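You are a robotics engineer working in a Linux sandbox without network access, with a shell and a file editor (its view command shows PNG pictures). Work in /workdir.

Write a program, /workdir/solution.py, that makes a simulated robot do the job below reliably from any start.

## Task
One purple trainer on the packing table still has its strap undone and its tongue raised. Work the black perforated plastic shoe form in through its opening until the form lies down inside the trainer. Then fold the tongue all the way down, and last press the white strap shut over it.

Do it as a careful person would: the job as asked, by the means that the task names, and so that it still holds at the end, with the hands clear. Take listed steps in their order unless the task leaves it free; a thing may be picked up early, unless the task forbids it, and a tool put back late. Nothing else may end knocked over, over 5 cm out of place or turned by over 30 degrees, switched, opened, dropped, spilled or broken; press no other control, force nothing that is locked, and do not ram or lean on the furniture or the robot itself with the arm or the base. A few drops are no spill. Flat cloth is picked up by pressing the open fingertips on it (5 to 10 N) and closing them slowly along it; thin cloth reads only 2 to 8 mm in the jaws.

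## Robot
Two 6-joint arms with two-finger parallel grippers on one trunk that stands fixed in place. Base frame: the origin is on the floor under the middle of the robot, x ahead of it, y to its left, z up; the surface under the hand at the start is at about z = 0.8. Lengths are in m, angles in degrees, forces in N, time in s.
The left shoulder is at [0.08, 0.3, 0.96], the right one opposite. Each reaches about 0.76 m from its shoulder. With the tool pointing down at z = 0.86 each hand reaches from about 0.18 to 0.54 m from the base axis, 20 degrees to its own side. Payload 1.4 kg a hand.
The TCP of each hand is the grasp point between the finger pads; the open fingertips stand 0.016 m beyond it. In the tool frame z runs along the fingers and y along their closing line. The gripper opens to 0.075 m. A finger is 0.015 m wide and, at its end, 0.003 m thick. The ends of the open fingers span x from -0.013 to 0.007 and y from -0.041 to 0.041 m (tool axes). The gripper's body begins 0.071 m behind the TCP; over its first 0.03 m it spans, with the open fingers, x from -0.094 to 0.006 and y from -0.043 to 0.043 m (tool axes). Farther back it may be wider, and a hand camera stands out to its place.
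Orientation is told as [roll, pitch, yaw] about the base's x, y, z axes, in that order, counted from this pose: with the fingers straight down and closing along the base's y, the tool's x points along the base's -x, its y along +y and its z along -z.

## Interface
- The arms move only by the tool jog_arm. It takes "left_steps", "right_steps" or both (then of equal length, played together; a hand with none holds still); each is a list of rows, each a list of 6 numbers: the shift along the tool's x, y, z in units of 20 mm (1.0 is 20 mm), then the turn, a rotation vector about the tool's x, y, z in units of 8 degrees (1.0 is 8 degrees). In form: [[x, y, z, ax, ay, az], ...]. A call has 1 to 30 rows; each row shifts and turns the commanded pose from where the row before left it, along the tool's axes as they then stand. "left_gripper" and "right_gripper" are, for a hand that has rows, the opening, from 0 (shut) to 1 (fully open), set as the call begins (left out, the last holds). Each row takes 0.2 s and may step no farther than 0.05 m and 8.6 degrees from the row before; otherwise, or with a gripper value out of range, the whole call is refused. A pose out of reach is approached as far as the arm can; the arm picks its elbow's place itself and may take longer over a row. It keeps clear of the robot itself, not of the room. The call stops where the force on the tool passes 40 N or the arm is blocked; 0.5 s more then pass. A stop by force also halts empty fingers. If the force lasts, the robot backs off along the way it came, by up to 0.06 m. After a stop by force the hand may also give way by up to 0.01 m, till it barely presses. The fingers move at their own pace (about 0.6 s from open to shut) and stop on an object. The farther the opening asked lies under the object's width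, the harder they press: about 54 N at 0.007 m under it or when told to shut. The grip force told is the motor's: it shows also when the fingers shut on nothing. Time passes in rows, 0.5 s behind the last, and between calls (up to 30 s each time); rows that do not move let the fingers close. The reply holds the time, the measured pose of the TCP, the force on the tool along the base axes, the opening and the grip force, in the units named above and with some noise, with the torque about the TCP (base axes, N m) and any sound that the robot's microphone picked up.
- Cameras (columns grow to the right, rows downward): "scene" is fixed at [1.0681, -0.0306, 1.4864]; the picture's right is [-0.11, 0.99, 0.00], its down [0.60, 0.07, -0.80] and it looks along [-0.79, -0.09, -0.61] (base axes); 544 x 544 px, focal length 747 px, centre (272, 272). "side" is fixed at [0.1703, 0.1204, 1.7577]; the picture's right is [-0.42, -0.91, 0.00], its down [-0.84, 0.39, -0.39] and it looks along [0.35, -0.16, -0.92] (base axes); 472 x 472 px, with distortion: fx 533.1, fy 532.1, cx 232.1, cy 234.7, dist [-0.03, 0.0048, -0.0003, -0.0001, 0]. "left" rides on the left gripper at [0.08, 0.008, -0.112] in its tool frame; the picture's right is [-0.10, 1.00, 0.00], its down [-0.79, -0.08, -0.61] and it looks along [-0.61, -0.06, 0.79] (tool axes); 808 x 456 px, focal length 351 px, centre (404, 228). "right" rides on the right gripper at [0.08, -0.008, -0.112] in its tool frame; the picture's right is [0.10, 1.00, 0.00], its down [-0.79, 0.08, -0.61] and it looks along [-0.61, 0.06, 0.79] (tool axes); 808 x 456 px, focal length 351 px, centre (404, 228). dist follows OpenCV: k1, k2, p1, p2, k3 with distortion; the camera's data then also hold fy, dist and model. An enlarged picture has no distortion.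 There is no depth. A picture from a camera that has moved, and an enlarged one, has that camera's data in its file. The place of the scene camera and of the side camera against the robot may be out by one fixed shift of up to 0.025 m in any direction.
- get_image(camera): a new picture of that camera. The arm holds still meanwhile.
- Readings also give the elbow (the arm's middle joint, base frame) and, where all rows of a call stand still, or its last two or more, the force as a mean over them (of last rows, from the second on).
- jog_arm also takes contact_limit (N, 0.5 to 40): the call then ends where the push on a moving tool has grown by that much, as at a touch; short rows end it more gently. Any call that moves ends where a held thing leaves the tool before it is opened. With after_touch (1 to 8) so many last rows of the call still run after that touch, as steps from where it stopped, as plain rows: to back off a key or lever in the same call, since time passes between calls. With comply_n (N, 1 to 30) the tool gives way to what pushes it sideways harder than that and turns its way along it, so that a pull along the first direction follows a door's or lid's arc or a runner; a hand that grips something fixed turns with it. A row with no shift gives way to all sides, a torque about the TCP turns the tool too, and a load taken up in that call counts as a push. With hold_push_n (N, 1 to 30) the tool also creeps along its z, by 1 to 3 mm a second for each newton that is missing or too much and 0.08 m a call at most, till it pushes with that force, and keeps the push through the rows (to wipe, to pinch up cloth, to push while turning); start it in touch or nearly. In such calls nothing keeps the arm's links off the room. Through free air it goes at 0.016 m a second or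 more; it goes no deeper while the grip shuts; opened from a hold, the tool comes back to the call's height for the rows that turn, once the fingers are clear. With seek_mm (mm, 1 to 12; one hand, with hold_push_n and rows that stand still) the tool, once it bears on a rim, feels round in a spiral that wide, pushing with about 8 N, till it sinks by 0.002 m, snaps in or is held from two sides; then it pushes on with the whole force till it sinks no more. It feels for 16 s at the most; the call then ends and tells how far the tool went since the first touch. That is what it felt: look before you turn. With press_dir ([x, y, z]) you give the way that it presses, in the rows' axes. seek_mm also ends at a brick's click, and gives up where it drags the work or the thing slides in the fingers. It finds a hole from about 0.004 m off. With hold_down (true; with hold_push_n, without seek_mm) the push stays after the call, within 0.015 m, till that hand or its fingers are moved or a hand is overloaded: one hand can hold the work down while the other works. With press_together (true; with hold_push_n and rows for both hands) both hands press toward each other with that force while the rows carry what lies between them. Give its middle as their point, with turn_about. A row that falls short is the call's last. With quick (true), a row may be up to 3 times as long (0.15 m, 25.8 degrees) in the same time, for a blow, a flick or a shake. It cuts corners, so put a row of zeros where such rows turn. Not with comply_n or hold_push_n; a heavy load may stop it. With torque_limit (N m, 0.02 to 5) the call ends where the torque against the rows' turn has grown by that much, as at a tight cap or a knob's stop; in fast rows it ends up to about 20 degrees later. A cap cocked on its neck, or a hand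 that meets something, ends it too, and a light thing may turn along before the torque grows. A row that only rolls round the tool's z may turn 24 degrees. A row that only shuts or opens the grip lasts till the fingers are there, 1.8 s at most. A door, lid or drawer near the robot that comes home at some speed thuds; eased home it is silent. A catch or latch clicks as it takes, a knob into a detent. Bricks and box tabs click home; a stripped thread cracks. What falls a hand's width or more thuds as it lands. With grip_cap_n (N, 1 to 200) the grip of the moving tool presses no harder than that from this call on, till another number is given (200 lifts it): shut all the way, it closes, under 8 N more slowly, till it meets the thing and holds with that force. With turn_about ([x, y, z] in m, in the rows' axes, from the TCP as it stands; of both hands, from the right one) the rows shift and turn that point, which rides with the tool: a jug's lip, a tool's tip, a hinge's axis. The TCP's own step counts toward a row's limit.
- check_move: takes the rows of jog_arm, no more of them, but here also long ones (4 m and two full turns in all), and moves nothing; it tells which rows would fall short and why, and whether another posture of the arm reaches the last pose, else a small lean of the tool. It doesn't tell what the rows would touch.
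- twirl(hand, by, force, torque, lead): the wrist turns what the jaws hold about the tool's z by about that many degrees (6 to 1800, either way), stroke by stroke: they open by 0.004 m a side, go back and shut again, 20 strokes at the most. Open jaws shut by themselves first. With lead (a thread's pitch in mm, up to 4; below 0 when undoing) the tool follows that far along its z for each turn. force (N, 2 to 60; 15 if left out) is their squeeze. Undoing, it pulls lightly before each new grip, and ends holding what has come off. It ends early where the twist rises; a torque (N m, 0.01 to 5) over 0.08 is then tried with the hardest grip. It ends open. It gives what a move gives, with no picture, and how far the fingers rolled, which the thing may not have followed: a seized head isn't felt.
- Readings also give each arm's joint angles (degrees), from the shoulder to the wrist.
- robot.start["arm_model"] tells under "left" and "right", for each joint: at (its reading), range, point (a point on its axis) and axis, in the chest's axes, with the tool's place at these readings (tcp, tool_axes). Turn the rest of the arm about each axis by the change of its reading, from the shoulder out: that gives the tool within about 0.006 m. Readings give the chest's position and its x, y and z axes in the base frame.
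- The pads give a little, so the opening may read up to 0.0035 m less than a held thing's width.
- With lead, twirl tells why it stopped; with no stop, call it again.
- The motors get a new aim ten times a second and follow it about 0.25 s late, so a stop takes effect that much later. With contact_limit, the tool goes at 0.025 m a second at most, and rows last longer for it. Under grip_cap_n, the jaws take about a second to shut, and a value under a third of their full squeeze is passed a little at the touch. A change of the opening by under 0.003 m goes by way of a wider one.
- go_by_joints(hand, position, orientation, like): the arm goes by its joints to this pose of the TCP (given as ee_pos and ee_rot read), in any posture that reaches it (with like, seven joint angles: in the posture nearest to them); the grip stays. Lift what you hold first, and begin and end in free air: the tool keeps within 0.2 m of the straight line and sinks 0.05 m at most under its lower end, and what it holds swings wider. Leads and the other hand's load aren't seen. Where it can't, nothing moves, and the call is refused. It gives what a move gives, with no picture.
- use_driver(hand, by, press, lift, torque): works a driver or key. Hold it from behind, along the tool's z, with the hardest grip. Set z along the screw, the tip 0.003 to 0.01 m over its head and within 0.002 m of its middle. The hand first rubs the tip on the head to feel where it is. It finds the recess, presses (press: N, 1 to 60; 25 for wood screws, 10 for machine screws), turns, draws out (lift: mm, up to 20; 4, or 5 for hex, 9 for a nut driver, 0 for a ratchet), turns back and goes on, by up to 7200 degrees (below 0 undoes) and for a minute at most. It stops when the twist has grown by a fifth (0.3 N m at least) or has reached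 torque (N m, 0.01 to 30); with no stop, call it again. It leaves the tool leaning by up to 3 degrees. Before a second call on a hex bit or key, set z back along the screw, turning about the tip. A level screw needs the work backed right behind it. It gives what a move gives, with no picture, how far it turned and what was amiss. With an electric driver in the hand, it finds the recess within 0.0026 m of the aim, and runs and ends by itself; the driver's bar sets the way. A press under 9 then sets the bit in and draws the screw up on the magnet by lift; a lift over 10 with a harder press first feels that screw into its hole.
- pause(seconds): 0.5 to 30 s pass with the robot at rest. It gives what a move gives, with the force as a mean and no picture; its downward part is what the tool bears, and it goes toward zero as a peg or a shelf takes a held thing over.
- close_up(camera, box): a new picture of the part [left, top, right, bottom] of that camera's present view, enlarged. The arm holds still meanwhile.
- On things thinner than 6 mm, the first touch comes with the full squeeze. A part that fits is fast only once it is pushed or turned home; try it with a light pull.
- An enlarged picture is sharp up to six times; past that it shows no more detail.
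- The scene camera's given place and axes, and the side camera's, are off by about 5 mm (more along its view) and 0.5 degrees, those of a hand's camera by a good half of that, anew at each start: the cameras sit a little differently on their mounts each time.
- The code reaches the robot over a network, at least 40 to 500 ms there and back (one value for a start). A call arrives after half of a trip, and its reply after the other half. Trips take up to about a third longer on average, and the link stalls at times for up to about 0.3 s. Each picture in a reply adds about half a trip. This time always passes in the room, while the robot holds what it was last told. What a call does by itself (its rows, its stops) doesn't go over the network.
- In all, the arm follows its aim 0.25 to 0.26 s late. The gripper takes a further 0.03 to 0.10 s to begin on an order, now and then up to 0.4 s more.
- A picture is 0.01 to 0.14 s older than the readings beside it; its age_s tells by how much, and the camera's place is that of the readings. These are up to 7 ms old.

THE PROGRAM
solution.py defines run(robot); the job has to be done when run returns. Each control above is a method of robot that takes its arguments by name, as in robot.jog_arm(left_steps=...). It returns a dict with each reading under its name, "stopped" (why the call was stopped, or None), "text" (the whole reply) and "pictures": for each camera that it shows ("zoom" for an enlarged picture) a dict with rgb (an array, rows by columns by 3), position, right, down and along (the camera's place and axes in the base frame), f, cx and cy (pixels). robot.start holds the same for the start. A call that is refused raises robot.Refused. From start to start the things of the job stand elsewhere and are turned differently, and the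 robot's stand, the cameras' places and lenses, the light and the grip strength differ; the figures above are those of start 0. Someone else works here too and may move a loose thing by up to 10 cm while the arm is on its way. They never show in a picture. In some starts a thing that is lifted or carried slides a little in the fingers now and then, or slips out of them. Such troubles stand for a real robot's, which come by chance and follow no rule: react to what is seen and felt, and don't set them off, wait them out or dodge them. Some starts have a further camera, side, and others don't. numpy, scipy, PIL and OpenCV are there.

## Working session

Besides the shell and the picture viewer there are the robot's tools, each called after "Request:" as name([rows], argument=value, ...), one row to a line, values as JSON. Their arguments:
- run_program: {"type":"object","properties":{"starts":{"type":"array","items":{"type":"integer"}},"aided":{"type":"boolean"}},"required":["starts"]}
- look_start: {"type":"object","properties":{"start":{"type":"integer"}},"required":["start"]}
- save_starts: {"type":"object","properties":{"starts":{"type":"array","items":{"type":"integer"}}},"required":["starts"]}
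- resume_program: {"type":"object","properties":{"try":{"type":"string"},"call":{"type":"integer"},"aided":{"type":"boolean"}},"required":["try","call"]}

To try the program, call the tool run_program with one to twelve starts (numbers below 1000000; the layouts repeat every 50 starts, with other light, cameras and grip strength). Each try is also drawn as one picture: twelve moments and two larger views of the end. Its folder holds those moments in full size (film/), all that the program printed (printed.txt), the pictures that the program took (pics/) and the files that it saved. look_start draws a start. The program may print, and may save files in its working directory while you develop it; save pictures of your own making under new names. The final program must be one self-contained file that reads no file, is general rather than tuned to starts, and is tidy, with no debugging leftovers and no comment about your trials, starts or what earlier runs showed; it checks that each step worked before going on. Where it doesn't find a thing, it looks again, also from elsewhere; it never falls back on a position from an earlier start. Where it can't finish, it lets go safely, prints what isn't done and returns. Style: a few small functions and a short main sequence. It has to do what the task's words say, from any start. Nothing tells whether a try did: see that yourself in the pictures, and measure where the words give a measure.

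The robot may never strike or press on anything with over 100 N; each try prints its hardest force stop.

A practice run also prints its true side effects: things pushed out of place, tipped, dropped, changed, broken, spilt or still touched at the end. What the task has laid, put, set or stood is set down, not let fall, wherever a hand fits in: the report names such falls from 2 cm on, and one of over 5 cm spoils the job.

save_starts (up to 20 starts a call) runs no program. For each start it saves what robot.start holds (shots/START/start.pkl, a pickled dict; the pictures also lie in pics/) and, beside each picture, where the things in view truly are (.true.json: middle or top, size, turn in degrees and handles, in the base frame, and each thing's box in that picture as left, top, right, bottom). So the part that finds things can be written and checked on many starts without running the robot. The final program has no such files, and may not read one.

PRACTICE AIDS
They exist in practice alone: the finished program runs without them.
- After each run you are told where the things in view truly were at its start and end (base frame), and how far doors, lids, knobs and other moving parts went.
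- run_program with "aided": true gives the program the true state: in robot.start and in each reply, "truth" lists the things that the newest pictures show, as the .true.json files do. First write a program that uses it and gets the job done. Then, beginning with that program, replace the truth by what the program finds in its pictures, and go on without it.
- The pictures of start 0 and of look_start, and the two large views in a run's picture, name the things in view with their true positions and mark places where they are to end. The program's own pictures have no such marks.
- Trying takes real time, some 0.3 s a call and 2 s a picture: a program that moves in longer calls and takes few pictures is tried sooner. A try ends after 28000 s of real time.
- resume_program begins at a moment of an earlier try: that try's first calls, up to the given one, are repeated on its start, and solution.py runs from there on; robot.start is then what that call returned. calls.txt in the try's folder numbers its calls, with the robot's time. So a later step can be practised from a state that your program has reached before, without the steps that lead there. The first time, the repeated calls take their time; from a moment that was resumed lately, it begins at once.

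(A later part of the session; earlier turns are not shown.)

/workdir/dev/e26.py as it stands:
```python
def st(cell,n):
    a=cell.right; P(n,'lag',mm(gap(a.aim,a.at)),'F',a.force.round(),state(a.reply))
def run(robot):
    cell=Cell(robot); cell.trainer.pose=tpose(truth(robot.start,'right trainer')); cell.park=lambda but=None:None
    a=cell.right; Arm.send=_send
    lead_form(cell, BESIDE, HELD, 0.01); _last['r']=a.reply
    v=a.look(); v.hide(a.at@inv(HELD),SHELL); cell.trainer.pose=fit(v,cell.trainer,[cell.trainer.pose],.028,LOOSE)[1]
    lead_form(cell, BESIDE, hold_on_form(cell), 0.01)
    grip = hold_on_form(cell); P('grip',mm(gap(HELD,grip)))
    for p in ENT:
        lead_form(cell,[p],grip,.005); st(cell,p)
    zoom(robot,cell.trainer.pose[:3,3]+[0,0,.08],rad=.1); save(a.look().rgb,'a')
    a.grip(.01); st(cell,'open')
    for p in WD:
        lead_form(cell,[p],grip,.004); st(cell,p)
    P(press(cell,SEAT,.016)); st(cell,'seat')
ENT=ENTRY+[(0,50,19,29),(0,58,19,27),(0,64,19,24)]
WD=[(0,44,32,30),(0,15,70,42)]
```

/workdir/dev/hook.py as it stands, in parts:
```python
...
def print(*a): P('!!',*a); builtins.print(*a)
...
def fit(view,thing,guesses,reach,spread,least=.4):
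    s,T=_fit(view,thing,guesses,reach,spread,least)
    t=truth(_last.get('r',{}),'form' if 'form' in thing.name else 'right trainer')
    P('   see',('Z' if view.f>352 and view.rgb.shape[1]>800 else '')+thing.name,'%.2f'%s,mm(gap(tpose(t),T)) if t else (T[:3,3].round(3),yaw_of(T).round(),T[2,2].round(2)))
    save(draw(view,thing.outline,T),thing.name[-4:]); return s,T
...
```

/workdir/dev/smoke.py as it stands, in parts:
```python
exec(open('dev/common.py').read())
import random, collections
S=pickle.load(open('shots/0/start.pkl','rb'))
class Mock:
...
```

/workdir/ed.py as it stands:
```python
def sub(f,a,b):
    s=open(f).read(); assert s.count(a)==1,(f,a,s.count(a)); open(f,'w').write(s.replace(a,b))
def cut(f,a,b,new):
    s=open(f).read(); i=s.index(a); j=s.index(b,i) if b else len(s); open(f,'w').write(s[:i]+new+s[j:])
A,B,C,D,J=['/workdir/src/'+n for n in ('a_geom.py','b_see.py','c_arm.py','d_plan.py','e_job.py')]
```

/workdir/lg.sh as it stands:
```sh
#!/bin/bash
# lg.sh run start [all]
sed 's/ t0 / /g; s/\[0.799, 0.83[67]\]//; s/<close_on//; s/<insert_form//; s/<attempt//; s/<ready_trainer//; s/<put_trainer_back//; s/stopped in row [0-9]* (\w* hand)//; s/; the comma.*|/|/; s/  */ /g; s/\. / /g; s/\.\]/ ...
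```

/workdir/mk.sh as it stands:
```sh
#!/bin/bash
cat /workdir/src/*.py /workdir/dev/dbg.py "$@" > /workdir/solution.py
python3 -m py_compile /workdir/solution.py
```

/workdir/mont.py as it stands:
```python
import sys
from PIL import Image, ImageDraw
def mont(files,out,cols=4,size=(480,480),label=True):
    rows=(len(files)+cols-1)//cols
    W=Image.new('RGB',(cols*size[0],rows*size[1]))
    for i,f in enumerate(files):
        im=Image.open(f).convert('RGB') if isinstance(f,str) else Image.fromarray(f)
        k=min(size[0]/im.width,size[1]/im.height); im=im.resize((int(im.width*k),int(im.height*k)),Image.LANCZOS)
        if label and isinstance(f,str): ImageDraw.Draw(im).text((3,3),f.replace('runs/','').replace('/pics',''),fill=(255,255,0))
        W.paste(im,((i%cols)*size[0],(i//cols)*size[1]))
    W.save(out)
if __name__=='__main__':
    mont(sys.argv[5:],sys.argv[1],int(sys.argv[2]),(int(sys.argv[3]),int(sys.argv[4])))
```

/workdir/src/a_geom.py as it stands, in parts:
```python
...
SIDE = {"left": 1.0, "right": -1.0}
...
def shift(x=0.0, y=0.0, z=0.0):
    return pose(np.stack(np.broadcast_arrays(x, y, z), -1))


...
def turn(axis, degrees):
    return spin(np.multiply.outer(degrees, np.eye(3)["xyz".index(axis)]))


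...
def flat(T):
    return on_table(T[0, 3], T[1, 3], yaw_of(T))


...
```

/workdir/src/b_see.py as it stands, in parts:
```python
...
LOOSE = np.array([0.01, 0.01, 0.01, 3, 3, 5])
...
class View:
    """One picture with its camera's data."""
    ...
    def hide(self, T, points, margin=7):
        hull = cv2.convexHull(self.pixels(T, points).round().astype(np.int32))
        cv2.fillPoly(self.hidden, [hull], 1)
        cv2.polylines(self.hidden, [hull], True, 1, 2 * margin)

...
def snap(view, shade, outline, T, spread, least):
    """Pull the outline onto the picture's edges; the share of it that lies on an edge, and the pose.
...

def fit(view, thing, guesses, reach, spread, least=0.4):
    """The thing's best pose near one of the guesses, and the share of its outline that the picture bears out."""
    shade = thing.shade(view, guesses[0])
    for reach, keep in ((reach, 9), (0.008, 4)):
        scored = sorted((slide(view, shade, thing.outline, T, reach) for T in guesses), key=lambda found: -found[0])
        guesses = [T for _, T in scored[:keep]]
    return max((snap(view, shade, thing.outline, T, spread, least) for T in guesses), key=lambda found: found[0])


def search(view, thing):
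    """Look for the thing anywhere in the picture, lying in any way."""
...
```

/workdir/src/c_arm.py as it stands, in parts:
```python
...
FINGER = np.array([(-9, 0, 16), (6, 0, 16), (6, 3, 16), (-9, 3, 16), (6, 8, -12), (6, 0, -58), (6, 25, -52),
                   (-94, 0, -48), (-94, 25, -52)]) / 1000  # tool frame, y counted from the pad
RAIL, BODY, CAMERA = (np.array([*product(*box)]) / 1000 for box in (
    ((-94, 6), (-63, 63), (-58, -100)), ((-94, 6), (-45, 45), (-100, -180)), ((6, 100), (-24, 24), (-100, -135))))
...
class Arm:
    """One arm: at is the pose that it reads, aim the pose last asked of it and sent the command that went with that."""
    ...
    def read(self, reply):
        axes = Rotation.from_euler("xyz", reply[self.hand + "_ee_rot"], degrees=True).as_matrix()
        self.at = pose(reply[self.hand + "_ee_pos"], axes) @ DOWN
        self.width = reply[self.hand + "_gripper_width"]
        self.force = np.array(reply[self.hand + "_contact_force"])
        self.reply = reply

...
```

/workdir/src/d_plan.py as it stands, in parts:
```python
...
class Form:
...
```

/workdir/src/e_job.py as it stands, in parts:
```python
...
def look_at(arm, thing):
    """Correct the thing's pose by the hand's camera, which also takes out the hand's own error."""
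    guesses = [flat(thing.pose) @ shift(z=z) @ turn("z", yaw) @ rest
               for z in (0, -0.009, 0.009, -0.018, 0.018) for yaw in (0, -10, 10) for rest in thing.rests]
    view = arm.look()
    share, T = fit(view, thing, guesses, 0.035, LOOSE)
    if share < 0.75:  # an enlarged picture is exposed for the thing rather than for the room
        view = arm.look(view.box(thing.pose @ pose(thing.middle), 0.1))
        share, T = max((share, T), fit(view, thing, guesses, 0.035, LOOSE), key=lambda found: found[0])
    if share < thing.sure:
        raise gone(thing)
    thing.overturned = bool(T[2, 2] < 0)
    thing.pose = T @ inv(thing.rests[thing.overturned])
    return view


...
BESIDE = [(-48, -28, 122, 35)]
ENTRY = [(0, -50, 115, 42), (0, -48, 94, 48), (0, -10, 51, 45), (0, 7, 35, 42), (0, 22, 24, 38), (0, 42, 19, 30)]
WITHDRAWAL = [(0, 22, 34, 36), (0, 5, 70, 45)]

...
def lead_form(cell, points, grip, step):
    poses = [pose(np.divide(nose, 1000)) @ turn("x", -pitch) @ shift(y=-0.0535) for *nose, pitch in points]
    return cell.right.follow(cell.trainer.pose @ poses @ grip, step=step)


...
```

```bash
cd /workdir && ./lg.sh 057 68; python3 mont.py m.png 2 800 520 runs/057_start68/d0[67]*.png
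```

```text
 see trainer .69 [-6.6 2.9 2.2 0.4 -0.3 -3.2]
 see form .82 [-2.3 6.9 143.8 38.5 -0.7 2.5]
 see trainer .59 [-6.9 2.9 2 0.3 -0.3 -3.4]
 see form .88 [-0.2 6.3 154.6 34.4 -0.8 2.9]
 see trainer .76 [-5.9 5 1.8 0.3 -0.3 -3 ]
grip [-0.7 -1.1 -1.2 2.2 -3.5 3.2]
(0 -50 115 42) lag [1.4 -1.3 -3.5 0.3 0.5 -0.3] F [9 4 4] shoe [.518 -.326] -175 form [-0 -82 162] y-6 t35 [.915 1.008]
(0 -48 94 48) lag [1.6 -1.9 -3.9 0.4 0.5 -0.4] F [7 3 3] shoe [.518 -.326] -175 form [0 -76 144] y-6 t41 [.894 .994]
(0 -10 51 45) lag [2.1 -2.3 1.2 0.2 -0.2 -0.5] F [4 2 3] shoe [.518 -.326] -175 form [-1 -42 105] y-6 t39 [.856 .954] co 7.8 ci 13.5
(0 7 35 42) lag [0.8 -4.2 2.2 -0 -0.3 -0.7] F [-0 1 4] shoe [.518 -.326] -175 form [2 -26 89] y-6 t35 [.842 .936] co 12.8 ci 14.5
(0 22 24 38) lag [-1.8 -1.7 -4.6 0.3 0.7 -0.5] F [0 -0 2] shoe [.518 -.326] -175 form [5 -15 67] y-6 t32 [.823 .912]
(0 42 19 30) lag [1.4 -2.4 2.7 0.4 -0.5 -0.5] F [-1 -1 4] shoe [.519 -.326] -175 form [2 -0 63] y-5 t24 [.823 .903]
(0 50 19 29) lag [2.7 -0.8 3 0.6 -0.7 -0.4] F [-2 1 3] shoe [.519 -.326] -175 form [0 3 63] y-5 t23 [.823 .903] ci 0.4
(0 58 19 27) lag [3.5 4.6 6.6 2 -0.8 0 ] F [-2 0 8] shoe [.52 -.326] -175 form [0 4 64] y-4 t23 [.824 .903] ci 1.9
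(0 64 19 24) lag [4.8 9.9 13.6 2.9 -1.6 0.7] F [-8 1 9] shoe [.522 -.325 .856] -174 t2 form [-1 2 67] y-5 t21 [.829 .906] ci 2.4
open lag [10.5 2.5 16.7 0.6 -3.3 -0.3] F [-3 0 6] shoe [.543 -.32] -162 form [6 19 53] y-8 t19 [.816 .889]
(0 44 32 30) lag [-0.3 -2.6 -5.3 0.2 0.5 -0.2] F [2 2 -2] shoe [.543 -.32] -162 form [3 18 39] y-6 t2 [.819 .86]
(0 15 70 42) lag [0.3 -2 -4.7 0.1 0.2 -0.3] F [0 -1 -3] shoe [.543 -.32] -162 form [3 18 39] y-6 t2 [.819 .86]
seat 55
55.371935422423526
seat lag [0.6 -0.2 -6.9 0.2 0.5 -0.2] F [12 -0 2] shoe [.538 -.32] -160 form [1 19 39] y-7 t2 [.819 .86]
```

View /workdir/m.png

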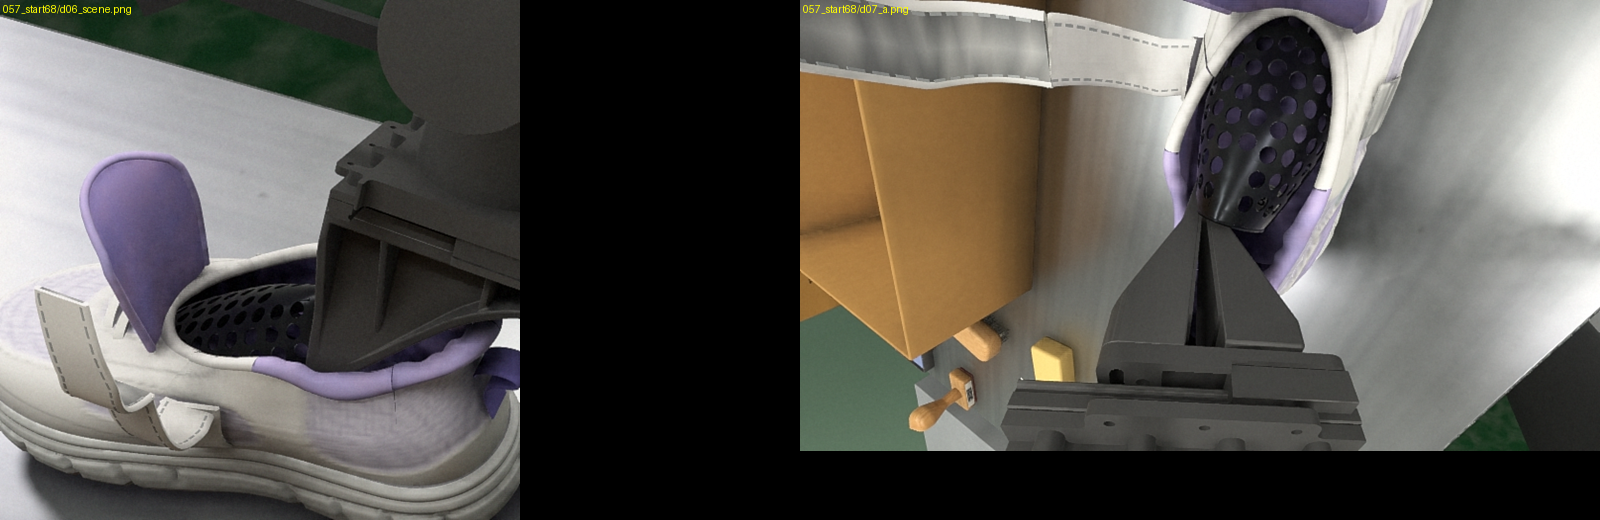

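```bash
cd /workdir && for d in runs/05[125]_start*; do s=${d##*start}; r=${d#runs/}; r=${r%_*}; echo "$s: $(./lg.sh $r $s | grep 'lead_form<carry\|grip<carry' | sed 's/.*carry_form[<a-z_]* //; s/shoe \[[^]]*\]//; s/\[\.[0-9]* [0-9.]*\]//; s/form//' | awk 'NR==1{sub(/.*\] y[-0-9]* /,""); printf "%s || ",$0; next} /\[-[345][0-9] /{next} {printf "%s || ",$0}')"; done
```

```text
54: t29  || [0.9 2.7 11.9] w1 F7 |  -178  [1 -2 68] y-3 t23  ci 0.8 || [2.1 2 14.8] w10 F1 |  -179  [2 -0 57] y-4 t24  ci 2.9 || [-1.4 0.1 0.7] w10 F-3 |  -179  [2 -4 43] y1 t6  || 
57: t30  || [2.5 2.7 10.9] w1 F6 |  -175 t2  [5 -3 70] y-6 t22  || [3.1 -0.9 12 ] w9 F5 |  -174  [4 -2 60] y-3 t28  ci 5.5 || [-1.9 -1.7 -1.2] w9 F-4 |  -174  [4 -9 44] y-4 t7  || 
60: t33  || [1 -0.9 0.8] w20 F-0 |  173  [37 -270 18] y48  || [0.5 1.6 -1.4] w0 F1 |  172  [0 11 58] y-3 t25  || [0.4 1.7 -1.3] w10 F1 |  172  [1 14 55] y-2 t21  ci 0.8 || [1.1 -1 -0.6] w10 F-2 |  172  [1 6 40] y-4 t2  || 
64: t32  || [-1.6 5.9 3.6] w0 F3 |  -177  [-0 -3 65] y-5 t25  ci 1.6 || [1.2 5.7 5.5] w10 F4 |  -173  [4 1 57] y-5 t25  ci 2.5 || [-2.8 5 -1.6] w10 F-3 |  -173  [2 -8 40] y1 t3  || 
50: t33  || [-1 0.1 1.9] w1 F2 |  178  [3 0 66] y-4 t28  || [-1.8 -0.3 0.1] w10 F1 |  178  [4 2 59] y-3 t26  ci 2.8 || [-0.5 -1.8 -1.4] w10 F-2 |  178  [2 -7 40] y1 t3  || 
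52: t33  || [1.7 -0.3 6.5] w1 F3 |  176  [4 0 66] y-5 t23  || [4.2 -0.9 8.3] w10 F4 |  176  [3 3 57] y-8 t24  ci 9.6 || [-0.3 -0.5 -0.1] w10 F-2 |  176  [2 -2 43] y-2 t6  || 
55: t32  || [-0 -0.6 2.9] w0 F2 |  -174  [4 1 66] y-5 t23  || [1.8 -1 4.4] w10 F2 |  -175  [4 5 56] y-5 t23  ci 2.9 || [-1.1 -0.3 0.9] w10 F-3 |  -175  [3 -0 40] y-2 t3  || 
59: t34  || [-0.5 2.1 0.4] w0 F0 |  -179  [5 1 65] y-4 t30  || [-0.8 2.6 -1 ] w10 F0 |  -179  [6 3 60] y-3 t27  || [-0.3 0.9 -1.6] w10 F-2 |  -179  [2 -5 43] y0 t7  || 
60: t34  || [1.7 0.3 -0.9] w1 F2 |  171  [2 8 59] y-5 t24  || [1.6 -0 -1.3] w9 F3 |  171  [2 11 56] y-3 t22  || [1 -0.8 -1.2] w9 F-2 |  171  [2 2 40] y-6 t3  || 
63: t30  || [-0.2 2.5 9.7] w0 F5 |  -177 t1  [1 -4 70] y-3 t22  ci 3.0 || [0.7 1.2 12.2] w10 F-0 |  -178  [2 -0 57] y-3 t23  ci 3.0 || [-0.4 -0.1 -0.9] w10 F-3 |  -178  [2 -4 44] y0 t6  || 
55: t33  || [1.9 2.3 5.8] w1 F6 |  -177  [4 -2 68] y-6 t23  ci 0.4 || [3.7 1.1 7.2] w10 F2 |  -177  [3 1 57] y-9 t24  ci 11.7 || [0 0.9 -1.4] w10 F-2 |  -177  [3 -2 43] y-5 t5  || 
65: t33  || [0.5 1.3 -0.2] w0 F1 |  -179  [6 4 65] y-6 t30  || [0.5 0.5 0.3] w10 F1 |  -179  [5 9 57] y-6 t24  || [-0.8 -1.8 -1.1] w10 F-4 |  -179  [3 4 40] y-6 t2  || 
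66: t31  || [-2.1 -0.3 3 ] w1 F3 |  -180  [-1 0 65] y-2 t23  ci 0.9 || [0 -0.2 4.5] w10 F2 |  -180  [1 4 57] y-1 t23  ci 3.2 || [-2.3 -0.3 -0 ] w10 F-2 |  -180  [1 -6 40] y3 t3  || 
67: t33  || [0.2 1.2 -0.5] w0 F3 |  -179  [0 8 59] y-4 t26  || [-0.8 0.6 -2 ] w10 F2 |  -180  [1 14 54] y-3 t19  || [-0.7 -0.5 -2.6] w10 F-2 |  -180  [2 9 40] y-2 t2  || 
68: t28  || [2.6 2.2 12.3] w0 F7 |  -176 t1  [2 -5 71] y-3 t21  ci 2.2 || [4.9 0.2 13.6] w10 F5 |  -173  [3 -0 57] y-3 t24  ci 4.0 || [-1.8 -0.8 -2.6] w10 F-3 |  -173  [2 -7 44] y0 t7  || 
69: t29  || [-2 3.6 0.2] w0 F3 |  179  [1 1 61] y-3 t30  || [-2.3 3.5 -0.8] w10 F1 |  178  [2 7 54] y-4 t22  || [-3.4 2 -3 ] w10 F-3 |  178  [2 0 40] y1 t3  || 
```

```bash
cd /workdir && python3 - <<'EOF'
from ed import *
f='dev/e26.py'
cut(f,'ENT=ENTRY',None,'''ENT=[ENTRY[:5],[(0,42,17,33)],[(0,56,12,31)]]
WD=[(0,36,26,36),(0,5,70,45)]
''')
sub(f,"lead_form(cell,[p],grip,.005); st(cell,p)","lead_form(cell,p,grip,.005); st(cell,p[-1])")
EOF
./mk.sh dev/hook.py dev/e26.py
```

```text
(no output)
```

Request:
resume_program(try="055_start68", call=72, aided=true)

```text
start 68: the program ran to its end; ended at 214 s after 25 calls; force stops 0; side effects: shoe p was pushed out of place; picture: runs/058_start68/film.png
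truly, at the start (base frame, m): small shoe form middle [0.505, 0.146, 0.818], turned 133.0 degrees; small purple right trainer middle [0.539, -0.231, 0.852], turned 69.0 degrees; shoe tongue middle [0.508, -0.219, 0.903], turned to 75.0 degrees (shut 0.0, open 75.0); hook-and-loop strap middle [0.515, -0.286, 0.882], turned to 88.0 degrees (shut 0.0, open 88.0); strap end middle [0.507, -0.305, 0.936], turned to 70.4 degrees (shut 0.0, open 70.0); inner side of the collar middle [0.56, -0.269, 0.871], turned to -0.0 degrees (shut 0.0, open 28.0); outer side of the collar middle [0.58, -0.216, 0.871], turned to -0.0 degrees (shut 0.0, open 28.0); check card middle [0.68, 0.14, 0.8], turned -88.0 degrees; outer side of the collar middle [0.715, -0.429, 0.871], turned to -0.0 degrees (shut 0.0, open 28.0); inner side of the collar middle [0.72, -0.485, 0.871], turned to -0.0 degrees (shut 0.0, open 28.0); small purple left trainer middle [0.751, -0.455, 0.852], turned -86.0 degrees; top drawer middle [0.612, 0.53, 0.661], slid to 0.0 (shut 0.0, open 0.415); crepe rubber block middle [0.66, 0.01, 0.81], turned -78.0 degrees; shoe box middle [0.81, -0.21, 0.855], turned -180.0 degrees; rubber stamp middle [0.82, 0.19, 0.838], turned -85.0 degrees
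truly, at the end (base frame, m): small shoe form middle [0.527, -0.329, 0.84], turned -168.0 degrees; small purple right trainer middle [0.528, -0.324, 0.852], turned -171.0 degrees; shoe tongue middle [0.533, -0.356, 0.903], turned to 74.9 degrees (shut 0.0, open 75.0); hook-and-loop strap middle [0.588, -0.317, 0.882], turned to 88.0 degrees (shut 0.0, open 88.0); outer side of the collar middle [0.494, -0.295, 0.871], turned to -0.0 degrees (shut 0.0, open 28.0); inner side of the collar middle [0.55, -0.286, 0.871], turned to -0.0 degrees (shut 0.0, open 28.0); strap end middle [0.608, -0.314, 0.936], turned to 70.4 degrees (shut 0.0, open 70.0); outer side of the collar middle [0.715, -0.429, 0.871], turned to -0.0 degrees (shut 0.0, open 28.0); inner side of the collar middle [0.72, -0.485, 0.871], turned to -0.0 degrees (shut 0.0, open 28.0); small purple left trainer middle [0.751, -0.455, 0.852], turned -86.0 degrees; shoe box middle [0.81, -0.21, 0.855], turned -180.0 degrees; crepe rubber block middle [0.66, 0.01, 0.81], turned -78.0 degrees; nail brush middle [0.78, 0.02, 0.816], turned -10.0 degrees
truly, parts that move: shoe tongue turns from 0 (shut) to 75 (open) degrees: 75 at the start, 74.9 to 75 on the way, 74.9 at the end; hook-and-loop strap turns from 0 (shut) to 88 (open) degrees: 88 at the start, 88 to 88 on the way, 88 at the end; strap end turns from 0 (shut) to 70 (open) degrees: 70.4 at the start, 70.4 to 70.4 on the way, 70.4 at the end; inner side of the collar turns from 0 (shut) to 28 (open) degrees: -0 at the start, -0 to -0 on the way, -0 at the end; outer side of the collar turns from 0 (shut) to 28 (open) degrees: -0 at the start, -0 to -0 on the way, -0 at the end; outer side of the collar turns from 0 (shut) to 28 (open) degrees: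 -0 at the start, -0 to -0 on the way, -0 at the end; inner side of the collar turns from 0 (shut) to 28 (open) degrees: -0 at the start, -0 to -0 on the way, -0 at the end; top drawer slides from 0 (shut) to 415 (open) mm: 0 at the start, 0 to 0 on the way, 0 at the end
```

```bash
cd /workdir && ./lg.sh 058 68 | tail -n +6; ./lg.sh 040 18 | grep -n "see form\|turned" | head -30; ls runs/040_start18/pics | head -80 | tr '\n' ' '
```

```text
grip [-0.9 -1.7 -2.4 3.2 -3.2 2.7]
(0 22 24 38) lag [-1.7 -1.1 -4 0.1 0.7 -0.4] F [-0 -0 3] shoe [.519 -.326] -175 form [6 -16 69] y-6 t31 [.825 .913] ci 0.4
(0 42 17 33) lag [0.1 -1.3 -1.8 0.3 0.2 -0.2] F [-1 0 2] shoe [.519 -.326] -175 form [4 -2 60] y-5 t26 [.819 .901]
(0 56 12 31) lag [3.9 0.1 3.3 0.8 -1 -0.1] F [1 1 3] shoe [.519 -.327] -175 form [-1 8 58] y-5 t25 [.817 .899]
open lag [6.4 -0 5 0.8 -1.6 -0.4] F [-0 1 3] shoe [.528 -.324] -171 form [4 12 57] y-4 t25 [.815 .898]
(0 36 26 36) lag [-1.1 -1.5 -5.6 0.3 0.6 -0.2] F [-3 -1 -2] shoe [.528 -.324] -171 form [-0 6 52] y0 t18 [.816 .887]
(0 5 70 45) lag [0.1 -2.7 -2.8 0.4 0.4 -0.3] F [0 2 -2] shoe [.528 -.324] -171 form [2 4 40] y3 t2 [.819 .86]
seat 52
52.99622343067563
seat lag [1.7 -1.1 -7 0 0.6 -0.3] F [4 -1 -0] shoe [.528 -.324] -171 form [2 5 40] y3 t2 [.819 .86]
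2: see form 1.00 (array([.513 -.096 .826]) np.float64(-139.0) np.float64(-.98))
7: see form .95 [-0 -2.1 28.4 -128.6 -108.8 0.8]
8: see form .91 [-1.5 -0.6 29.1 -128.3 -109.1 0.9]
13:!! insert_form: the form had to be turned over
14: see form 1.00 [9.2 -16.6 -0.2 -0 0 0.4]
16: see form 1.00 [1 -2 -4 -0.2 0.2 -1.7]
17: see form .99 [2.1 -0.7 -4 -0.3 0.2 -1.7]
21: see form 1.00 [-2.1 1.9 -6.7 -0.7 0.2 -2.3]
22: see form .85 [-1.4 4.1 -6.6 -0.7 0.3 -1.9]
29: see form 1.00 [-2.6 6.8 8 0.2 -0 -3 ]
30: see form .74 [-5.1 4.2 10.3 0.2 0 -2.2]
33: see form .26 [-47.5 -149.9 149.7 2.3 46.6 -158.4]
42: see form .29 [-112.7 72.5 26.5 -160.8 -56.2 8.2]
47: see form .51 [120 -26.4 26.7 -37 -175.1 17.2]
48: see form .85 [0 -2.9 26.7 20.9 177.1 -17.1]
49: see form .67 [-1.3 0.6 34.4 -35.2 -175.4 14.7]
54: see form .46 [119.8 -26.5 26.7 -36.6 -175.3 17.2]
55: see form .83 [-8.3 0.3 0.1 0 0 -178.1]
56: see form .86 [-1.1 3.7 29.4 -166.1 37.3 -0.8]
57: see form .67 [-1.7 5.4 29.3 -166 37.8 -0.8]
61: see form .98 [-0.2 -6.7 21.5 -169.6 -7.5 1 ]
62: see form .93 [2.3 -4.3 23.7 -169.8 -8.4 1.1]
69: see form .91 [-0.6 -0.3 31.4 -126.1 -112.1 -1.3]
70: see form .90 [-0.8 -0.7 31.8 -125.5 -112.7 -1.2]
75:!! insert_form: the form had to be turned over
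80: see form 1.00 [9.1 -16.8 -0.2 -0 0 0.4]
81: see form 1.00 [1.5 -3.2 -5.5 -0.1 -0.1 -2.1]
82: see form .93 [2.7 -0.9 -4.4 -0.2 -0.1 -2.2]
86: see form 1.00 [-1.9 2.6 -6.1 -0.7 0.3 -1.5]
87: see form .85 [-1 2.9 -6.1 -0.7 0.3 -1.2]
145_scene.json 145_scene.png 146_side.json 146_side.png 147_left.json 147_left.png 148_right.json 148_right.png 149_side.json 149_side.png 150_side.json 150_side.png 156_right.json 156_right.png 158_right.json 158_right.png 161_right.json 161_right.png 173_side.json 173_side.png 176_left.json 176_left.png 181_left.json 181_left.png 193_left.json 193_left.png 197_left.json 197_left.png 215_right.json 215_right.png 217_right.json 217_right.png 220_right.json 220_right.png 228_right.json 228_right.png 238_right.json 238_right.png 242_right.json 242_right.png 244_right.json 244_right.png 248_right.json 248_right.png 252_side.json 252_side.png 253_scene.json 253_scene.png 256_right.json 256_right.png 260_right.json 260_right.png 264_side.json 264_side.png 265_scene.json 265_scene.png 268_right.json 268_right.png 272_right.json 272_right.png 286_left.json 286_left.png 291_left.json 291_left.png 307_right.json 307_right.png 309_right.json 309_right.png 312_right.json 312_right.png 325_right.json 325_right.png 328_side.json 328_side.png 331_left.json 331_left.png 335_left.json 335_left.png 347_left.json 347_left.png 
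```

```bash
cd /workdir && cat dev/common.py; cat > dev/t14.py <<'EOF'
exec(open('dev/common.py').read())
import glob
from multiprocessing import Pool
S=pickle.load(open('shots/0/start.pkl','rb'))
class R: start=S
cam={h:Arm(R,h).camera for h in SIDE}
def load(f):
    d=json.load(open(f[:-4]+'.json')); d['rgb']=cv2.imread(f)[...,::-1]; v=View(d)
    h=f.split('_')[-1][:-4]
    if h in SIDE:
        at=v.camera@inv(cam[h])
        for w in (.075,) if h=='left' else (.018,.075):
            for s in (-1,1): v.hide(at,(FINGER+[0,w/2,0])*[1,s,1])
        v.hide(at,RAIL)
    return v
def job(f):
    v=load(f); t=Form(); s,T=search(v,t)
    if s<.55: return
    out=[]
    for rest in Form.rests:
        g=[flat(T)@shift(z=z)@turn('z',y)@rest for z in (0,-.009,.009,-.018,.018) for y in (0,-10,10)]
        out.append(fit(v,t,g,.035,LOOSE)[0])
    return '%s %.2f %.2f'%(f[5:-4].replace('/pics','').replace('start',''),*out)
fs=sorted(glob.glob('runs/040_start18/pics/*_right.png')+glob.glob('runs/055_*/pics/*_right.png'))
with Pool(8) as p: print(' | '.join(r for r in p.map(job,fs) if r))
EOF
nproc; time python3 dev/t14.py
```

```text
import glob,sys,pickle,json,time
sys.path.insert(0,'/workdir')
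from mont import mont
for _f in sorted(glob.glob('/workdir/src/*.py')): exec(compile(open(_f).read(),_f,'exec'))
np.set_printoptions(suppress=True,linewidth=200,precision=3)
def truth(r, name):
    ts = [t for t in r['truth'] if name in t['name']]
    return ts[0] if ts else None
def tpose(t): return on_table(t['centre'][0],t['centre'][1],t['yaw'])
def mm(g): return (g*[1000,1000,1000,1,1,1]).round(1)
def draw(view,outline,T,im=None,col=(255,0,0)):
    im=view.rgb.astype(np.uint8).copy() if im is None else im
    for u in view.drawn(outline,T)[1]: cv2.circle(im,tuple(np.clip(u,-999,2000).round().astype(int).tolist()),1,col,-1)
    return im
2
040_18/158_right 1.00 0.98 | 040_18/256_right 0.81 0.83 | 040_18/268_right 0.73 0.92 | 040_18/272_right 0.83 0.78 | 040_18/309_right 0.86 0.96 | 040_18/312_right 0.83 0.93 | 040_18/365_right 0.93 0.83 | 040_18/394_right 0.56 0.60 | 055_55/106_right 1.00 0.89 | 055_55/109_right 0.86 0.83 | 055_55/139_right 0.57 0.70 | 055_55/143_right 0.59 0.57 | 055_65/000_right 0.99 0.44 | 055_65/009_right 0.94 0.70 | 055_65/014_right 1.00 0.77 | 055_65/066_right 0.94 0.81 | 055_65/071_right 0.84 0.64 | 055_65/115_right 1.00 0.96 | 055_65/118_right 0.90 0.85 | 055_65/147_right 0.62 0.65 | 055_65/152_right 0.54 0.52 | 055_65/184_right 0.62 0.45 | 055_66/098_right 0.88 0.78 | 055_66/116_right 0.93 0.89 | 055_66/140_right 0.94 0.83 | 055_66/174_right 0.64 0.66 | 055_67/058_right 0.98 0.91 | 055_67/097_right 0.64 0.65 | 055_68/096_right 0.58 0.53 | 055_68/114_right 0.63 0.64 | 055_68/119_right 0.62 0.62 | 055_69/009_right 1.00 0.81 | 055_69/135_right 0.63 0.58
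real	1m50.296s
user	3m36.720s
sys	0m0.747s
```

```bash
cd /workdir && cat > e_.py <<'EOF'
from ed import *
sub(B,'''def fit(view, thing, guesses,''','''def likeliest(fits):
    """The best of these shares with their poses; in doubt, a thing is the right way up."""
    return max(fits, key=lambda found: found[0] + 0.025 * found[1][2, 2])


def fit(view, thing, guesses,''')
sub(B,'''    return max((snap(view, shade, thing.outline, T, spread, least) for T in guesses), key=lambda found: found[0])''','''    return likeliest(snap(view, shade, thing.outline, T, spread, least) for T in guesses)''')
sub(J,'''max((share, T), fit(view, thing, guesses, 0.035, LOOSE), key=lambda found: found[0])''','''likeliest([(share, T), fit(view, thing, guesses, 0.035, LOOSE)])''')
sub(J,'(0, 22, 24, 38), (0, 42, 19, 30)]','(0, 22, 24, 38), (0, 42, 17, 33), (0, 59, 12, 31)]')
sub(J,'WITHDRAWAL = [(0, 22, 34, 36), (0, 5, 70, 45)]','WITHDRAWAL = [(0, 39, 23, 35), (0, 5, 70, 45)]')
EOF
python3 e_.py && ./mk.sh dev/hook.py
```

```text
(no output)
```

Request:
run_program(starts=[104,107,109,113,101,103], aided=true)

```text
start 104: the program ran to its end; ended at 390 s after 200 calls; force stops 0; side effects: none; picture: runs/059_start104/film.png
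truly, at the start (base frame, m): small shoe form middle [0.606, 0.163, 0.818], turned 63.0 degrees; small purple right trainer middle [0.644, -0.12, 0.852], turned 89.0 degrees; shoe tongue middle [0.611, -0.118, 0.903], turned to 75.0 degrees (shut 0.0, open 75.0); hook-and-loop strap middle [0.64, -0.179, 0.882], turned to 88.0 degrees (shut 0.0, open 88.0); strap end middle [0.639, -0.2, 0.936], turned to 70.4 degrees (shut 0.0, open 70.0); inner side of the collar middle [0.677, -0.148, 0.871], turned to -0.0 degrees (shut 0.0, open 28.0); outer side of the collar middle [0.678, -0.092, 0.871], turned to -0.0 degrees (shut 0.0, open 28.0); check card middle [0.78, 0.14, 0.8], turned -88.0 degrees
truly, at the end (base frame, m): small shoe form middle [0.631, -0.122, 0.84], turned 91.0 degrees; small purple right trainer middle [0.641, -0.126, 0.852], turned 87.0 degrees; shoe tongue middle [0.645, -0.125, 0.879], turned to -0.0 degrees (shut 0.0, open 75.0); hook-and-loop strap middle [0.637, -0.143, 0.883], turned to -0.0 degrees (shut 0.0, open 88.0)
truly, parts that move: shoe tongue turns from 0 (shut) to 75 (open) degrees: 75 at the start, -0 to 75 on the way, -0 at the end; hook-and-loop strap turns from 0 (shut) to 88 (open) degrees: 88 at the start, -0 to 88 on the way, -0 at the end; strap end turns from 0 (shut) to 70 (open) degrees: 70.4 at the start, -0 to 70.4 on the way, -0 at the end; inner side of the collar turns from 0 (shut) to 28 (open) degrees: -0 at the start, -0 to -0 on the way, -0 at the end; outer side of the collar turns from 0 (shut) to 28 (open) degrees: -0 at the start, -0 to -0 on the way, -0 at the end; shoe box lid turns from 0 (shut) to 125 (open) degrees: 108 at the start, 108 to 108 on the way, 108 at the end; shoe tongue turns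 from 0 (shut) to 75 (open) degrees: 70.8 at the start, 70.8 to 70.8 on the way, 70.8 at the end; hook-and-loop strap turns from 0 (shut) to 88 (open) degrees: 87.9 at the start, 87.9 to 87.9 on the way, 87.9 at the end
insert_form: the shoe form does not lie in the trainer
insert_form: the trainer is not at the work place

start 107: the program ran to its end; ended at 269 s after 135 calls; force stops 0; side effects: none; picture: runs/059_start107/film.png
truly, at the start (base frame, m): small shoe form middle [0.605, 0.075, 0.818], turned -166.0 degrees; small purple right trainer middle [0.452, -0.105, 0.852], turned 12.0 degrees; shoe tongue middle [0.446, -0.072, 0.903], turned to 75.0 degrees (shut 0.0, open 75.0); hook-and-loop strap middle [0.393, -0.115, 0.882], turned to 88.0 degrees (shut 0.0, open 88.0); inner side of the collar middle [0.432, -0.144, 0.871], turned to -0.0 degrees (shut 0.0, open 28.0); strap end middle [0.373, -0.118, 0.936], turned to 70.4 degrees (shut 0.0, open 70.0); outer side of the collar middle [0.487, -0.131, 0.871], turned to -0.0 degrees (shut 0.0, open 28.0); check card middle [0.73, 0.19, 0.8], turned -88.0 degrees; outer side of the collar middle [0.765, -0.379, 0.871], turned to -0.0 degrees (shut 0.0, open 28.0); inner side of the collar middle [0.77, -0.435, 0.871], turned to -0.0 degrees (shut 0.0, open 28.0); crepe rubber block middle [0.71, 0.06, 0.81], turned -78.0 degrees; strap end middle [0.802, -0.373, 0.869], turned to -0.0 degrees (shut 0.0, open 70.0); shoe tongue middle [0.797, -0.405, 0.879], turned to -0.0 degrees (shut 0.0, open 75.0); small purple left trainer middle [0.801, -0.405, 0.852], turned -86.0 degrees; hook-and-loop strap middle [0.805, -0.422, 0.883], turned to -0.0 degrees (shut 0.0, open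 88.0); top drawer middle [0.662, 0.58, 0.661], slid to 0.0 (shut 0.0, open 0.415)
truly, at the end (base frame, m): small shoe form middle [0.452, -0.103, 0.84], turned 8.0 degrees; small purple right trainer middle [0.452, -0.11, 0.852], turned 12.0 degrees; shoe tongue middle [0.454, -0.114, 0.879], turned to -0.0 degrees (shut 0.0, open 75.0); hook-and-loop strap middle [0.435, -0.111, 0.883], turned to -0.0 degrees (shut 0.0, open 88.0); inner side of the collar middle [0.432, -0.149, 0.871], turned to -0.0 degrees (shut 0.0, open 28.0); outer side of the collar middle [0.487, -0.137, 0.871], turned to -0.0 degrees (shut 0.0, open 28.0)
truly, parts that move: shoe tongue turns from 0 (shut) to 75 (open) degrees: 75 at the start, 75 to 75 on the way, 75 at the end; hook-and-loop strap turns from 0 (shut) to 88 (open) degrees: 88 at the start, 88 to 88 on the way, 88 at the end; inner side of the collar turns from 0 (shut) to 28 (open) degrees: -0 at the start, -0 to -0 on the way, -0 at the end; strap end turns from 0 (shut) to 70 (open) degrees: 70.4 at the start, 70.4 to 70.4 on the way, 70.4 at the end; outer side of the collar turns from 0 (shut) to 28 (open) degrees: -0 at the start, -0 to -0 on the way, -0 at the end; outer side of the collar turns from 0 (shut) to 28 (open) degrees: -0 at the start, -0 to -0 on the way, -0 at the end; inner side of the collar turns from 0 (shut) to 28 (open) degrees: -0 at the start, -0 to -0 on the way, -0 at the end; strap end turns from 0 (shut) to 70 (open) degrees: -0 at the start, -0 to -0 on the way, -0 at the end

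start 109: the program ran to its end; ended at 264 s after 121 calls; force stops 0; side effects: none; picture: runs/059_start109/film.png
truly, at the start (base frame, m): small shoe form middle [0.548, 0.139, 0.818], turned -46.0 degrees; small purple right trainer middle [0.482, -0.105, 0.852], turned -137.0 degrees; shoe tongue middle [0.504, -0.13, 0.903], turned to 75.0 degrees (shut 0.0, open 75.0); hook-and-loop strap middle [0.528, -0.067, 0.882], turned to 88.0 degrees (shut 0.0, open 88.0); outer side of the collar middle [0.438, -0.101, 0.871], turned to -0.0 degrees (shut 0.0, open 28.0); inner side of the collar middle [0.479, -0.062, 0.871], turned to -0.0 degrees (shut 0.0, open 28.0); strap end middle [0.543, -0.053, 0.936], turned to 70.4 degrees (shut 0.0, open 70.0); check card middle [0.73, 0.24, 0.8], turned -88.0 degrees; outer side of the collar middle [0.765, -0.329, 0.871], turned to -0.0 degrees (shut 0.0, open 28.0); crepe rubber block middle [0.71, 0.11, 0.81], turned -78.0 degrees; inner side of the collar middle [0.77, -0.385, 0.871], turned to -0.0 degrees (shut 0.0, open 28.0); shoe tongue middle [0.797, -0.355, 0.879], turned to -0.0 degrees (shut 0.0, open 75.0); strap end middle [0.802, -0.323, 0.869], turned to -0.0 degrees (shut 0.0, open 70.0); small purple left trainer middle [0.801, -0.355, 0.852], turned -86.0 degrees; hook-and-loop strap middle [0.805, -0.372, 0.883], turned to -0.0 degrees (shut 0.0, open 88.0)
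truly, at the end (base frame, m): small shoe form middle [0.483, -0.106, 0.84], turned -142.0 degrees; small purple right trainer middle [0.484, -0.105, 0.852], turned -140.0 degrees; shoe tongue middle [0.48, -0.102, 0.879], turned to -0.0 degrees (shut 0.0, open 75.0); hook-and-loop strap middle [0.498, -0.096, 0.883], turned to 0.0 degrees (shut 0.0, open 88.0); strap end middle [0.461, -0.128, 0.869], turned to 0.0 degrees (shut 0.0, open 70.0); outer side of the collar middle [0.44, -0.098, 0.871], turned to -0.0 degrees (shut 0.0, open 28.0)
truly, parts that move: shoe tongue turns from 0 (shut) to 75 (open) degrees: 75 at the start, 75 to 75 on the way, 75 at the end; hook-and-loop strap turns from 0 (shut) to 88 (open) degrees: 88 at the start, 88 to 88 on the way, 88 at the end; outer side of the collar turns from 0 (shut) to 28 (open) degrees: -0 at the start, -0 to -0 on the way, -0 at the end; inner side of the collar turns from 0 (shut) to 28 (open) degrees: -0 at the start, -0 to -0 on the way, -0 at the end; strap end turns from 0 (shut) to 70 (open) degrees: 70.4 at the start, 70.4 to 70.4 on the way, 70.4 at the end; outer side of the collar turns from 0 (shut) to 28 (open) degrees: -0 at the start, -0 to -0 on the way, -0 at the end; inner side of the collar turns from 0 (shut) to 28 (open) degrees: -0 at the start, -0 to -0 on the way, -0 at the end; shoe tongue turns from 0 (shut) to 75 (open) degrees: -0 at the start, -0 to -0 on the way, -0 at the end

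start 113: the program ran to its end; ended at 300 s after 136 calls; force stops 0; side effects: none; picture: runs/059_start113/film.png
truly, at the start (base frame, m): small shoe form middle [0.565, -0.005, 0.818], turned 127.0 degrees; small purple right trainer middle [0.557, -0.276, 0.852], turned 90.0 degrees; shoe tongue middle [0.524, -0.275, 0.903], turned to 75.0 degrees (shut 0.0, open 75.0); hook-and-loop strap middle [0.554, -0.335, 0.882], turned to 88.0 degrees (shut 0.0, open 88.0); strap end middle [0.554, -0.356, 0.936], turned to 70.4 degrees (shut 0.0, open 70.0); inner side of the collar middle [0.591, -0.303, 0.871], turned to -0.0 degrees (shut 0.0, open 28.0); outer side of the collar middle [0.59, -0.247, 0.871], turned to -0.0 degrees (shut 0.0, open 28.0); check card middle [0.73, 0.14, 0.8], turned -88.0 degrees; outer side of the collar middle [0.765, -0.429, 0.871], turned to -0.0 degrees (shut 0.0, open 28.0); inner side of the collar middle [0.77, -0.485, 0.871], turned to -0.0 degrees (shut 0.0, open 28.0); top drawer middle [0.662, 0.53, 0.661], slid to 0.0 (shut 0.0, open 0.415); strap end middle [0.802, -0.423, 0.869], turned to -0.0 degrees (shut 0.0, open 70.0); shoe tongue middle [0.797, -0.455, 0.879], turned to -0.0 degrees (shut 0.0, open 75.0); small purple left trainer middle [0.801, -0.455, 0.852], turned -86.0 degrees; crepe rubber block middle [0.71, 0.01, 0.81], turned -78.0 degrees; hook-and-loop strap middle [0.805, -0.472, 0.883], turned to -0.0 degrees (shut 0.0, open 88.0)
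truly, at the end (base frame, m): small shoe form middle [0.552, -0.264, 0.84], turned 91.0 degrees; small purple right trainer middle [0.554, -0.266, 0.852], turned 91.0 degrees; shoe tongue middle [0.559, -0.266, 0.879], turned to -0.0 degrees (shut 0.0, open 75.0); hook-and-loop strap middle [0.552, -0.283, 0.883], turned to -0.0 degrees (shut 0.0, open 88.0); strap end middle [0.551, -0.234, 0.869], turned to -0.0 degrees (shut 0.0, open 70.0); inner side of the collar middle [0.588, -0.293, 0.871], turned to -0.0 degrees (shut 0.0, open 28.0); outer side of the collar middle [0.587, -0.237, 0.871], turned to -0.0 degrees (shut 0.0, open 28.0)
truly, parts that move: shoe tongue turns from 0 (shut) to 75 (open) degrees: 75 at the start, 75 to 75 on the way, 75 at the end; hook-and-loop strap turns from 0 (shut) to 88 (open) degrees: 88 at the start, 88 to 88 on the way, 88 at the end; strap end turns from 0 (shut) to 70 (open) degrees: 70.4 at the start, 70.4 to 70.4 on the way, 70.4 at the end; inner side of the collar turns from 0 (shut) to 28 (open) degrees: -0 at the start, -0 to -0 on the way, -0 at the end; outer side of the collar turns from 0 (shut) to 28 (open) degrees: -0 at the start, -0 to -0 on the way, -0 at the end; outer side of the collar turns from 0 (shut) to 28 (open) degrees: -0 at the start, -0 to -0 on the way, -0 at the end; inner side of the collar turns from 0 (shut) to 28 (open) degrees: -0 at the start, -0 to -0 on the way, -0 at the end; top drawer slides from 0 (shut) to 415 (open) mm: 0 at the start, 0 to 0 on the way, 0 at the end

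start 101: the program ran to its end; ended at 276 s after 136 calls; force stops 0; side effects: none; picture: runs/059_start101/film.png
truly, at the start (base frame, m): small shoe form middle [0.45, 0.177, 0.818], turned 94.0 degrees; small purple right trainer middle [0.51, -0.066, 0.852], turned -111.0 degrees; shoe tongue middle [0.541, -0.078, 0.903], turned to 75.0 degrees (shut 0.0, open 75.0); hook-and-loop strap middle [0.534, -0.011, 0.882], turned to 88.0 degrees (shut 0.0, open 88.0); outer side of the collar middle [0.469, -0.081, 0.871], turned to -0.0 degrees (shut 0.0, open 28.0); inner side of the collar middle [0.488, -0.028, 0.871], turned to -0.0 degrees (shut 0.0, open 28.0); strap end middle [0.541, 0.008, 0.936], turned to 70.4 degrees (shut 0.0, open 70.0); check card middle [0.73, 0.24, 0.8], turned -88.0 degrees; outer side of the collar middle [0.765, -0.329, 0.871], turned to -0.0 degrees (shut 0.0, open 28.0); crepe rubber block middle [0.71, 0.11, 0.81], turned -78.0 degrees; small purple left trainer middle [0.801, -0.355, 0.852], turned -86.0 degrees
truly, at the end (base frame, m): small shoe form middle [0.513, -0.075, 0.839], turned -112.0 degrees; small purple right trainer middle [0.501, -0.069, 0.852], turned -114.0 degrees; shoe tongue middle [0.497, -0.068, 0.879], turned to -0.0 degrees (shut 0.0, open 75.0); hook-and-loop strap middle [0.51, -0.055, 0.883], turned to -0.0 degrees (shut 0.0, open 88.0)
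truly, parts that move: shoe tongue turns from 0 (shut) to 75 (open) degrees: 75 at the start, -0 to 75 on the way, -0 at the end; hook-and-loop strap turns from 0 (shut) to 88 (open) degrees: 88 at the start, -0 to 88 on the way, -0 at the end; outer side of the collar turns from 0 (shut) to 28 (open) degrees: -0 at the start, -0 to -0 on the way, -0 at the end; inner side of the collar turns from 0 (shut) to 28 (open) degrees: -0 at the start, -0 to 1.5 on the way, -0 at the end; strap end turns from 0 (shut) to 70 (open) degrees: 70.4 at the start, -0 to 70.4 on the way, -0 at the end; outer side of the collar turns from 0 (shut) to 28 (open) degrees: -0 at the start, -0 to -0 on the way, -0 at the end; strap end turns from 0 (shut) to 70 (open) degrees: 70.4 at the start, 70.4 to 70.4 on the way, 70.4 at the end; strap end turns from 0 (shut) to 70 (open) degrees: -0 at the start, -0 to -0 on the way, -0 at the end

start 103: the program ran to its end; ended at 270 s after 121 calls; force stops 0; side effects: none; picture: runs/059_start103/film.png
truly, at the start (base frame, m): small shoe form middle [0.403, 0.075, 0.818], turned 164.0 degrees; small purple right trainer middle [0.524, -0.285, 0.852], turned -6.0 degrees; shoe tongue middle [0.528, -0.252, 0.903], turned to 75.0 degrees (shut 0.0, open 75.0); hook-and-loop strap middle [0.465, -0.276, 0.882], turned to 88.0 degrees (shut 0.0, open 88.0); strap end middle [0.445, -0.273, 0.936], turned to 70.4 degrees (shut 0.0, open 70.0); inner side of the collar middle [0.493, -0.316, 0.871], turned to -0.0 degrees (shut 0.0, open 28.0); outer side of the collar middle [0.549, -0.321, 0.871], turned to -0.0 degrees (shut 0.0, open 28.0); check card middle [0.68, 0.14, 0.8], turned -88.0 degrees; top drawer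 middle [0.612, 0.53, 0.661], slid to 0.0 (shut 0.0, open 0.415); crepe rubber block middle [0.66, 0.01, 0.81], turned -78.0 degrees; outer side of the collar middle [0.715, -0.429, 0.871], turned to -0.0 degrees (shut 0.0, open 28.0); rubber stamp middle [0.82, 0.19, 0.838], turned -85.0 degrees
truly, at the end (base frame, m): small shoe form middle [0.524, -0.278, 0.84], turned -6.0 degrees; small purple right trainer middle [0.522, -0.287, 0.852], turned -6.0 degrees; shoe tongue middle [0.522, -0.291, 0.879], turned to -0.0 degrees (shut 0.0, open 75.0); hook-and-loop strap middle [0.505, -0.283, 0.883], turned to -0.0 degrees (shut 0.0, open 88.0); inner side of the collar middle [0.491, -0.318, 0.871], turned to -0.0 degrees (shut 0.0, open 28.0); outer side of the collar middle [0.547, -0.323, 0.871], turned to -0.0 degrees (shut 0.0, open 28.0); strap end middle [0.554, -0.287, 0.869], turned to -0.0 degrees (shut 0.0, open 70.0)
truly, parts that move: shoe tongue turns from 0 (shut) to 75 (open) degrees: 75 at the start, -0 to 75 on the way, -0 at the end; hook-and-loop strap turns from 0 (shut) to 88 (open) degrees: 88 at the start, -0 to 88 on the way, -0 at the end; strap end turns from 0 (shut) to 70 (open) degrees: 70.4 at the start, -0 to 70.4 on the way, -0 at the end; inner side of the collar turns from 0 (shut) to 28 (open) degrees: -0 at the start, -0 to -0 on the way, -0 at the end; outer side of the collar turns from 0 (shut) to 28 (open) degrees: -0 at the start, -0 to -0 on the way, -0 at the end; top drawer slides from 0 (shut) to 415 (open) mm: 0 at the start, 0 to 0 on the way, 0 at the end; outer side of the collar turns from 0 (shut) to 28 (open) degrees: -0 at the start, -0 to -0 on the way, -0 at the end; outer side of the collar turns from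 0 (shut) to 28 (open) degrees: -0 at the start, -0 to -0 on the way, -0 at the end
```

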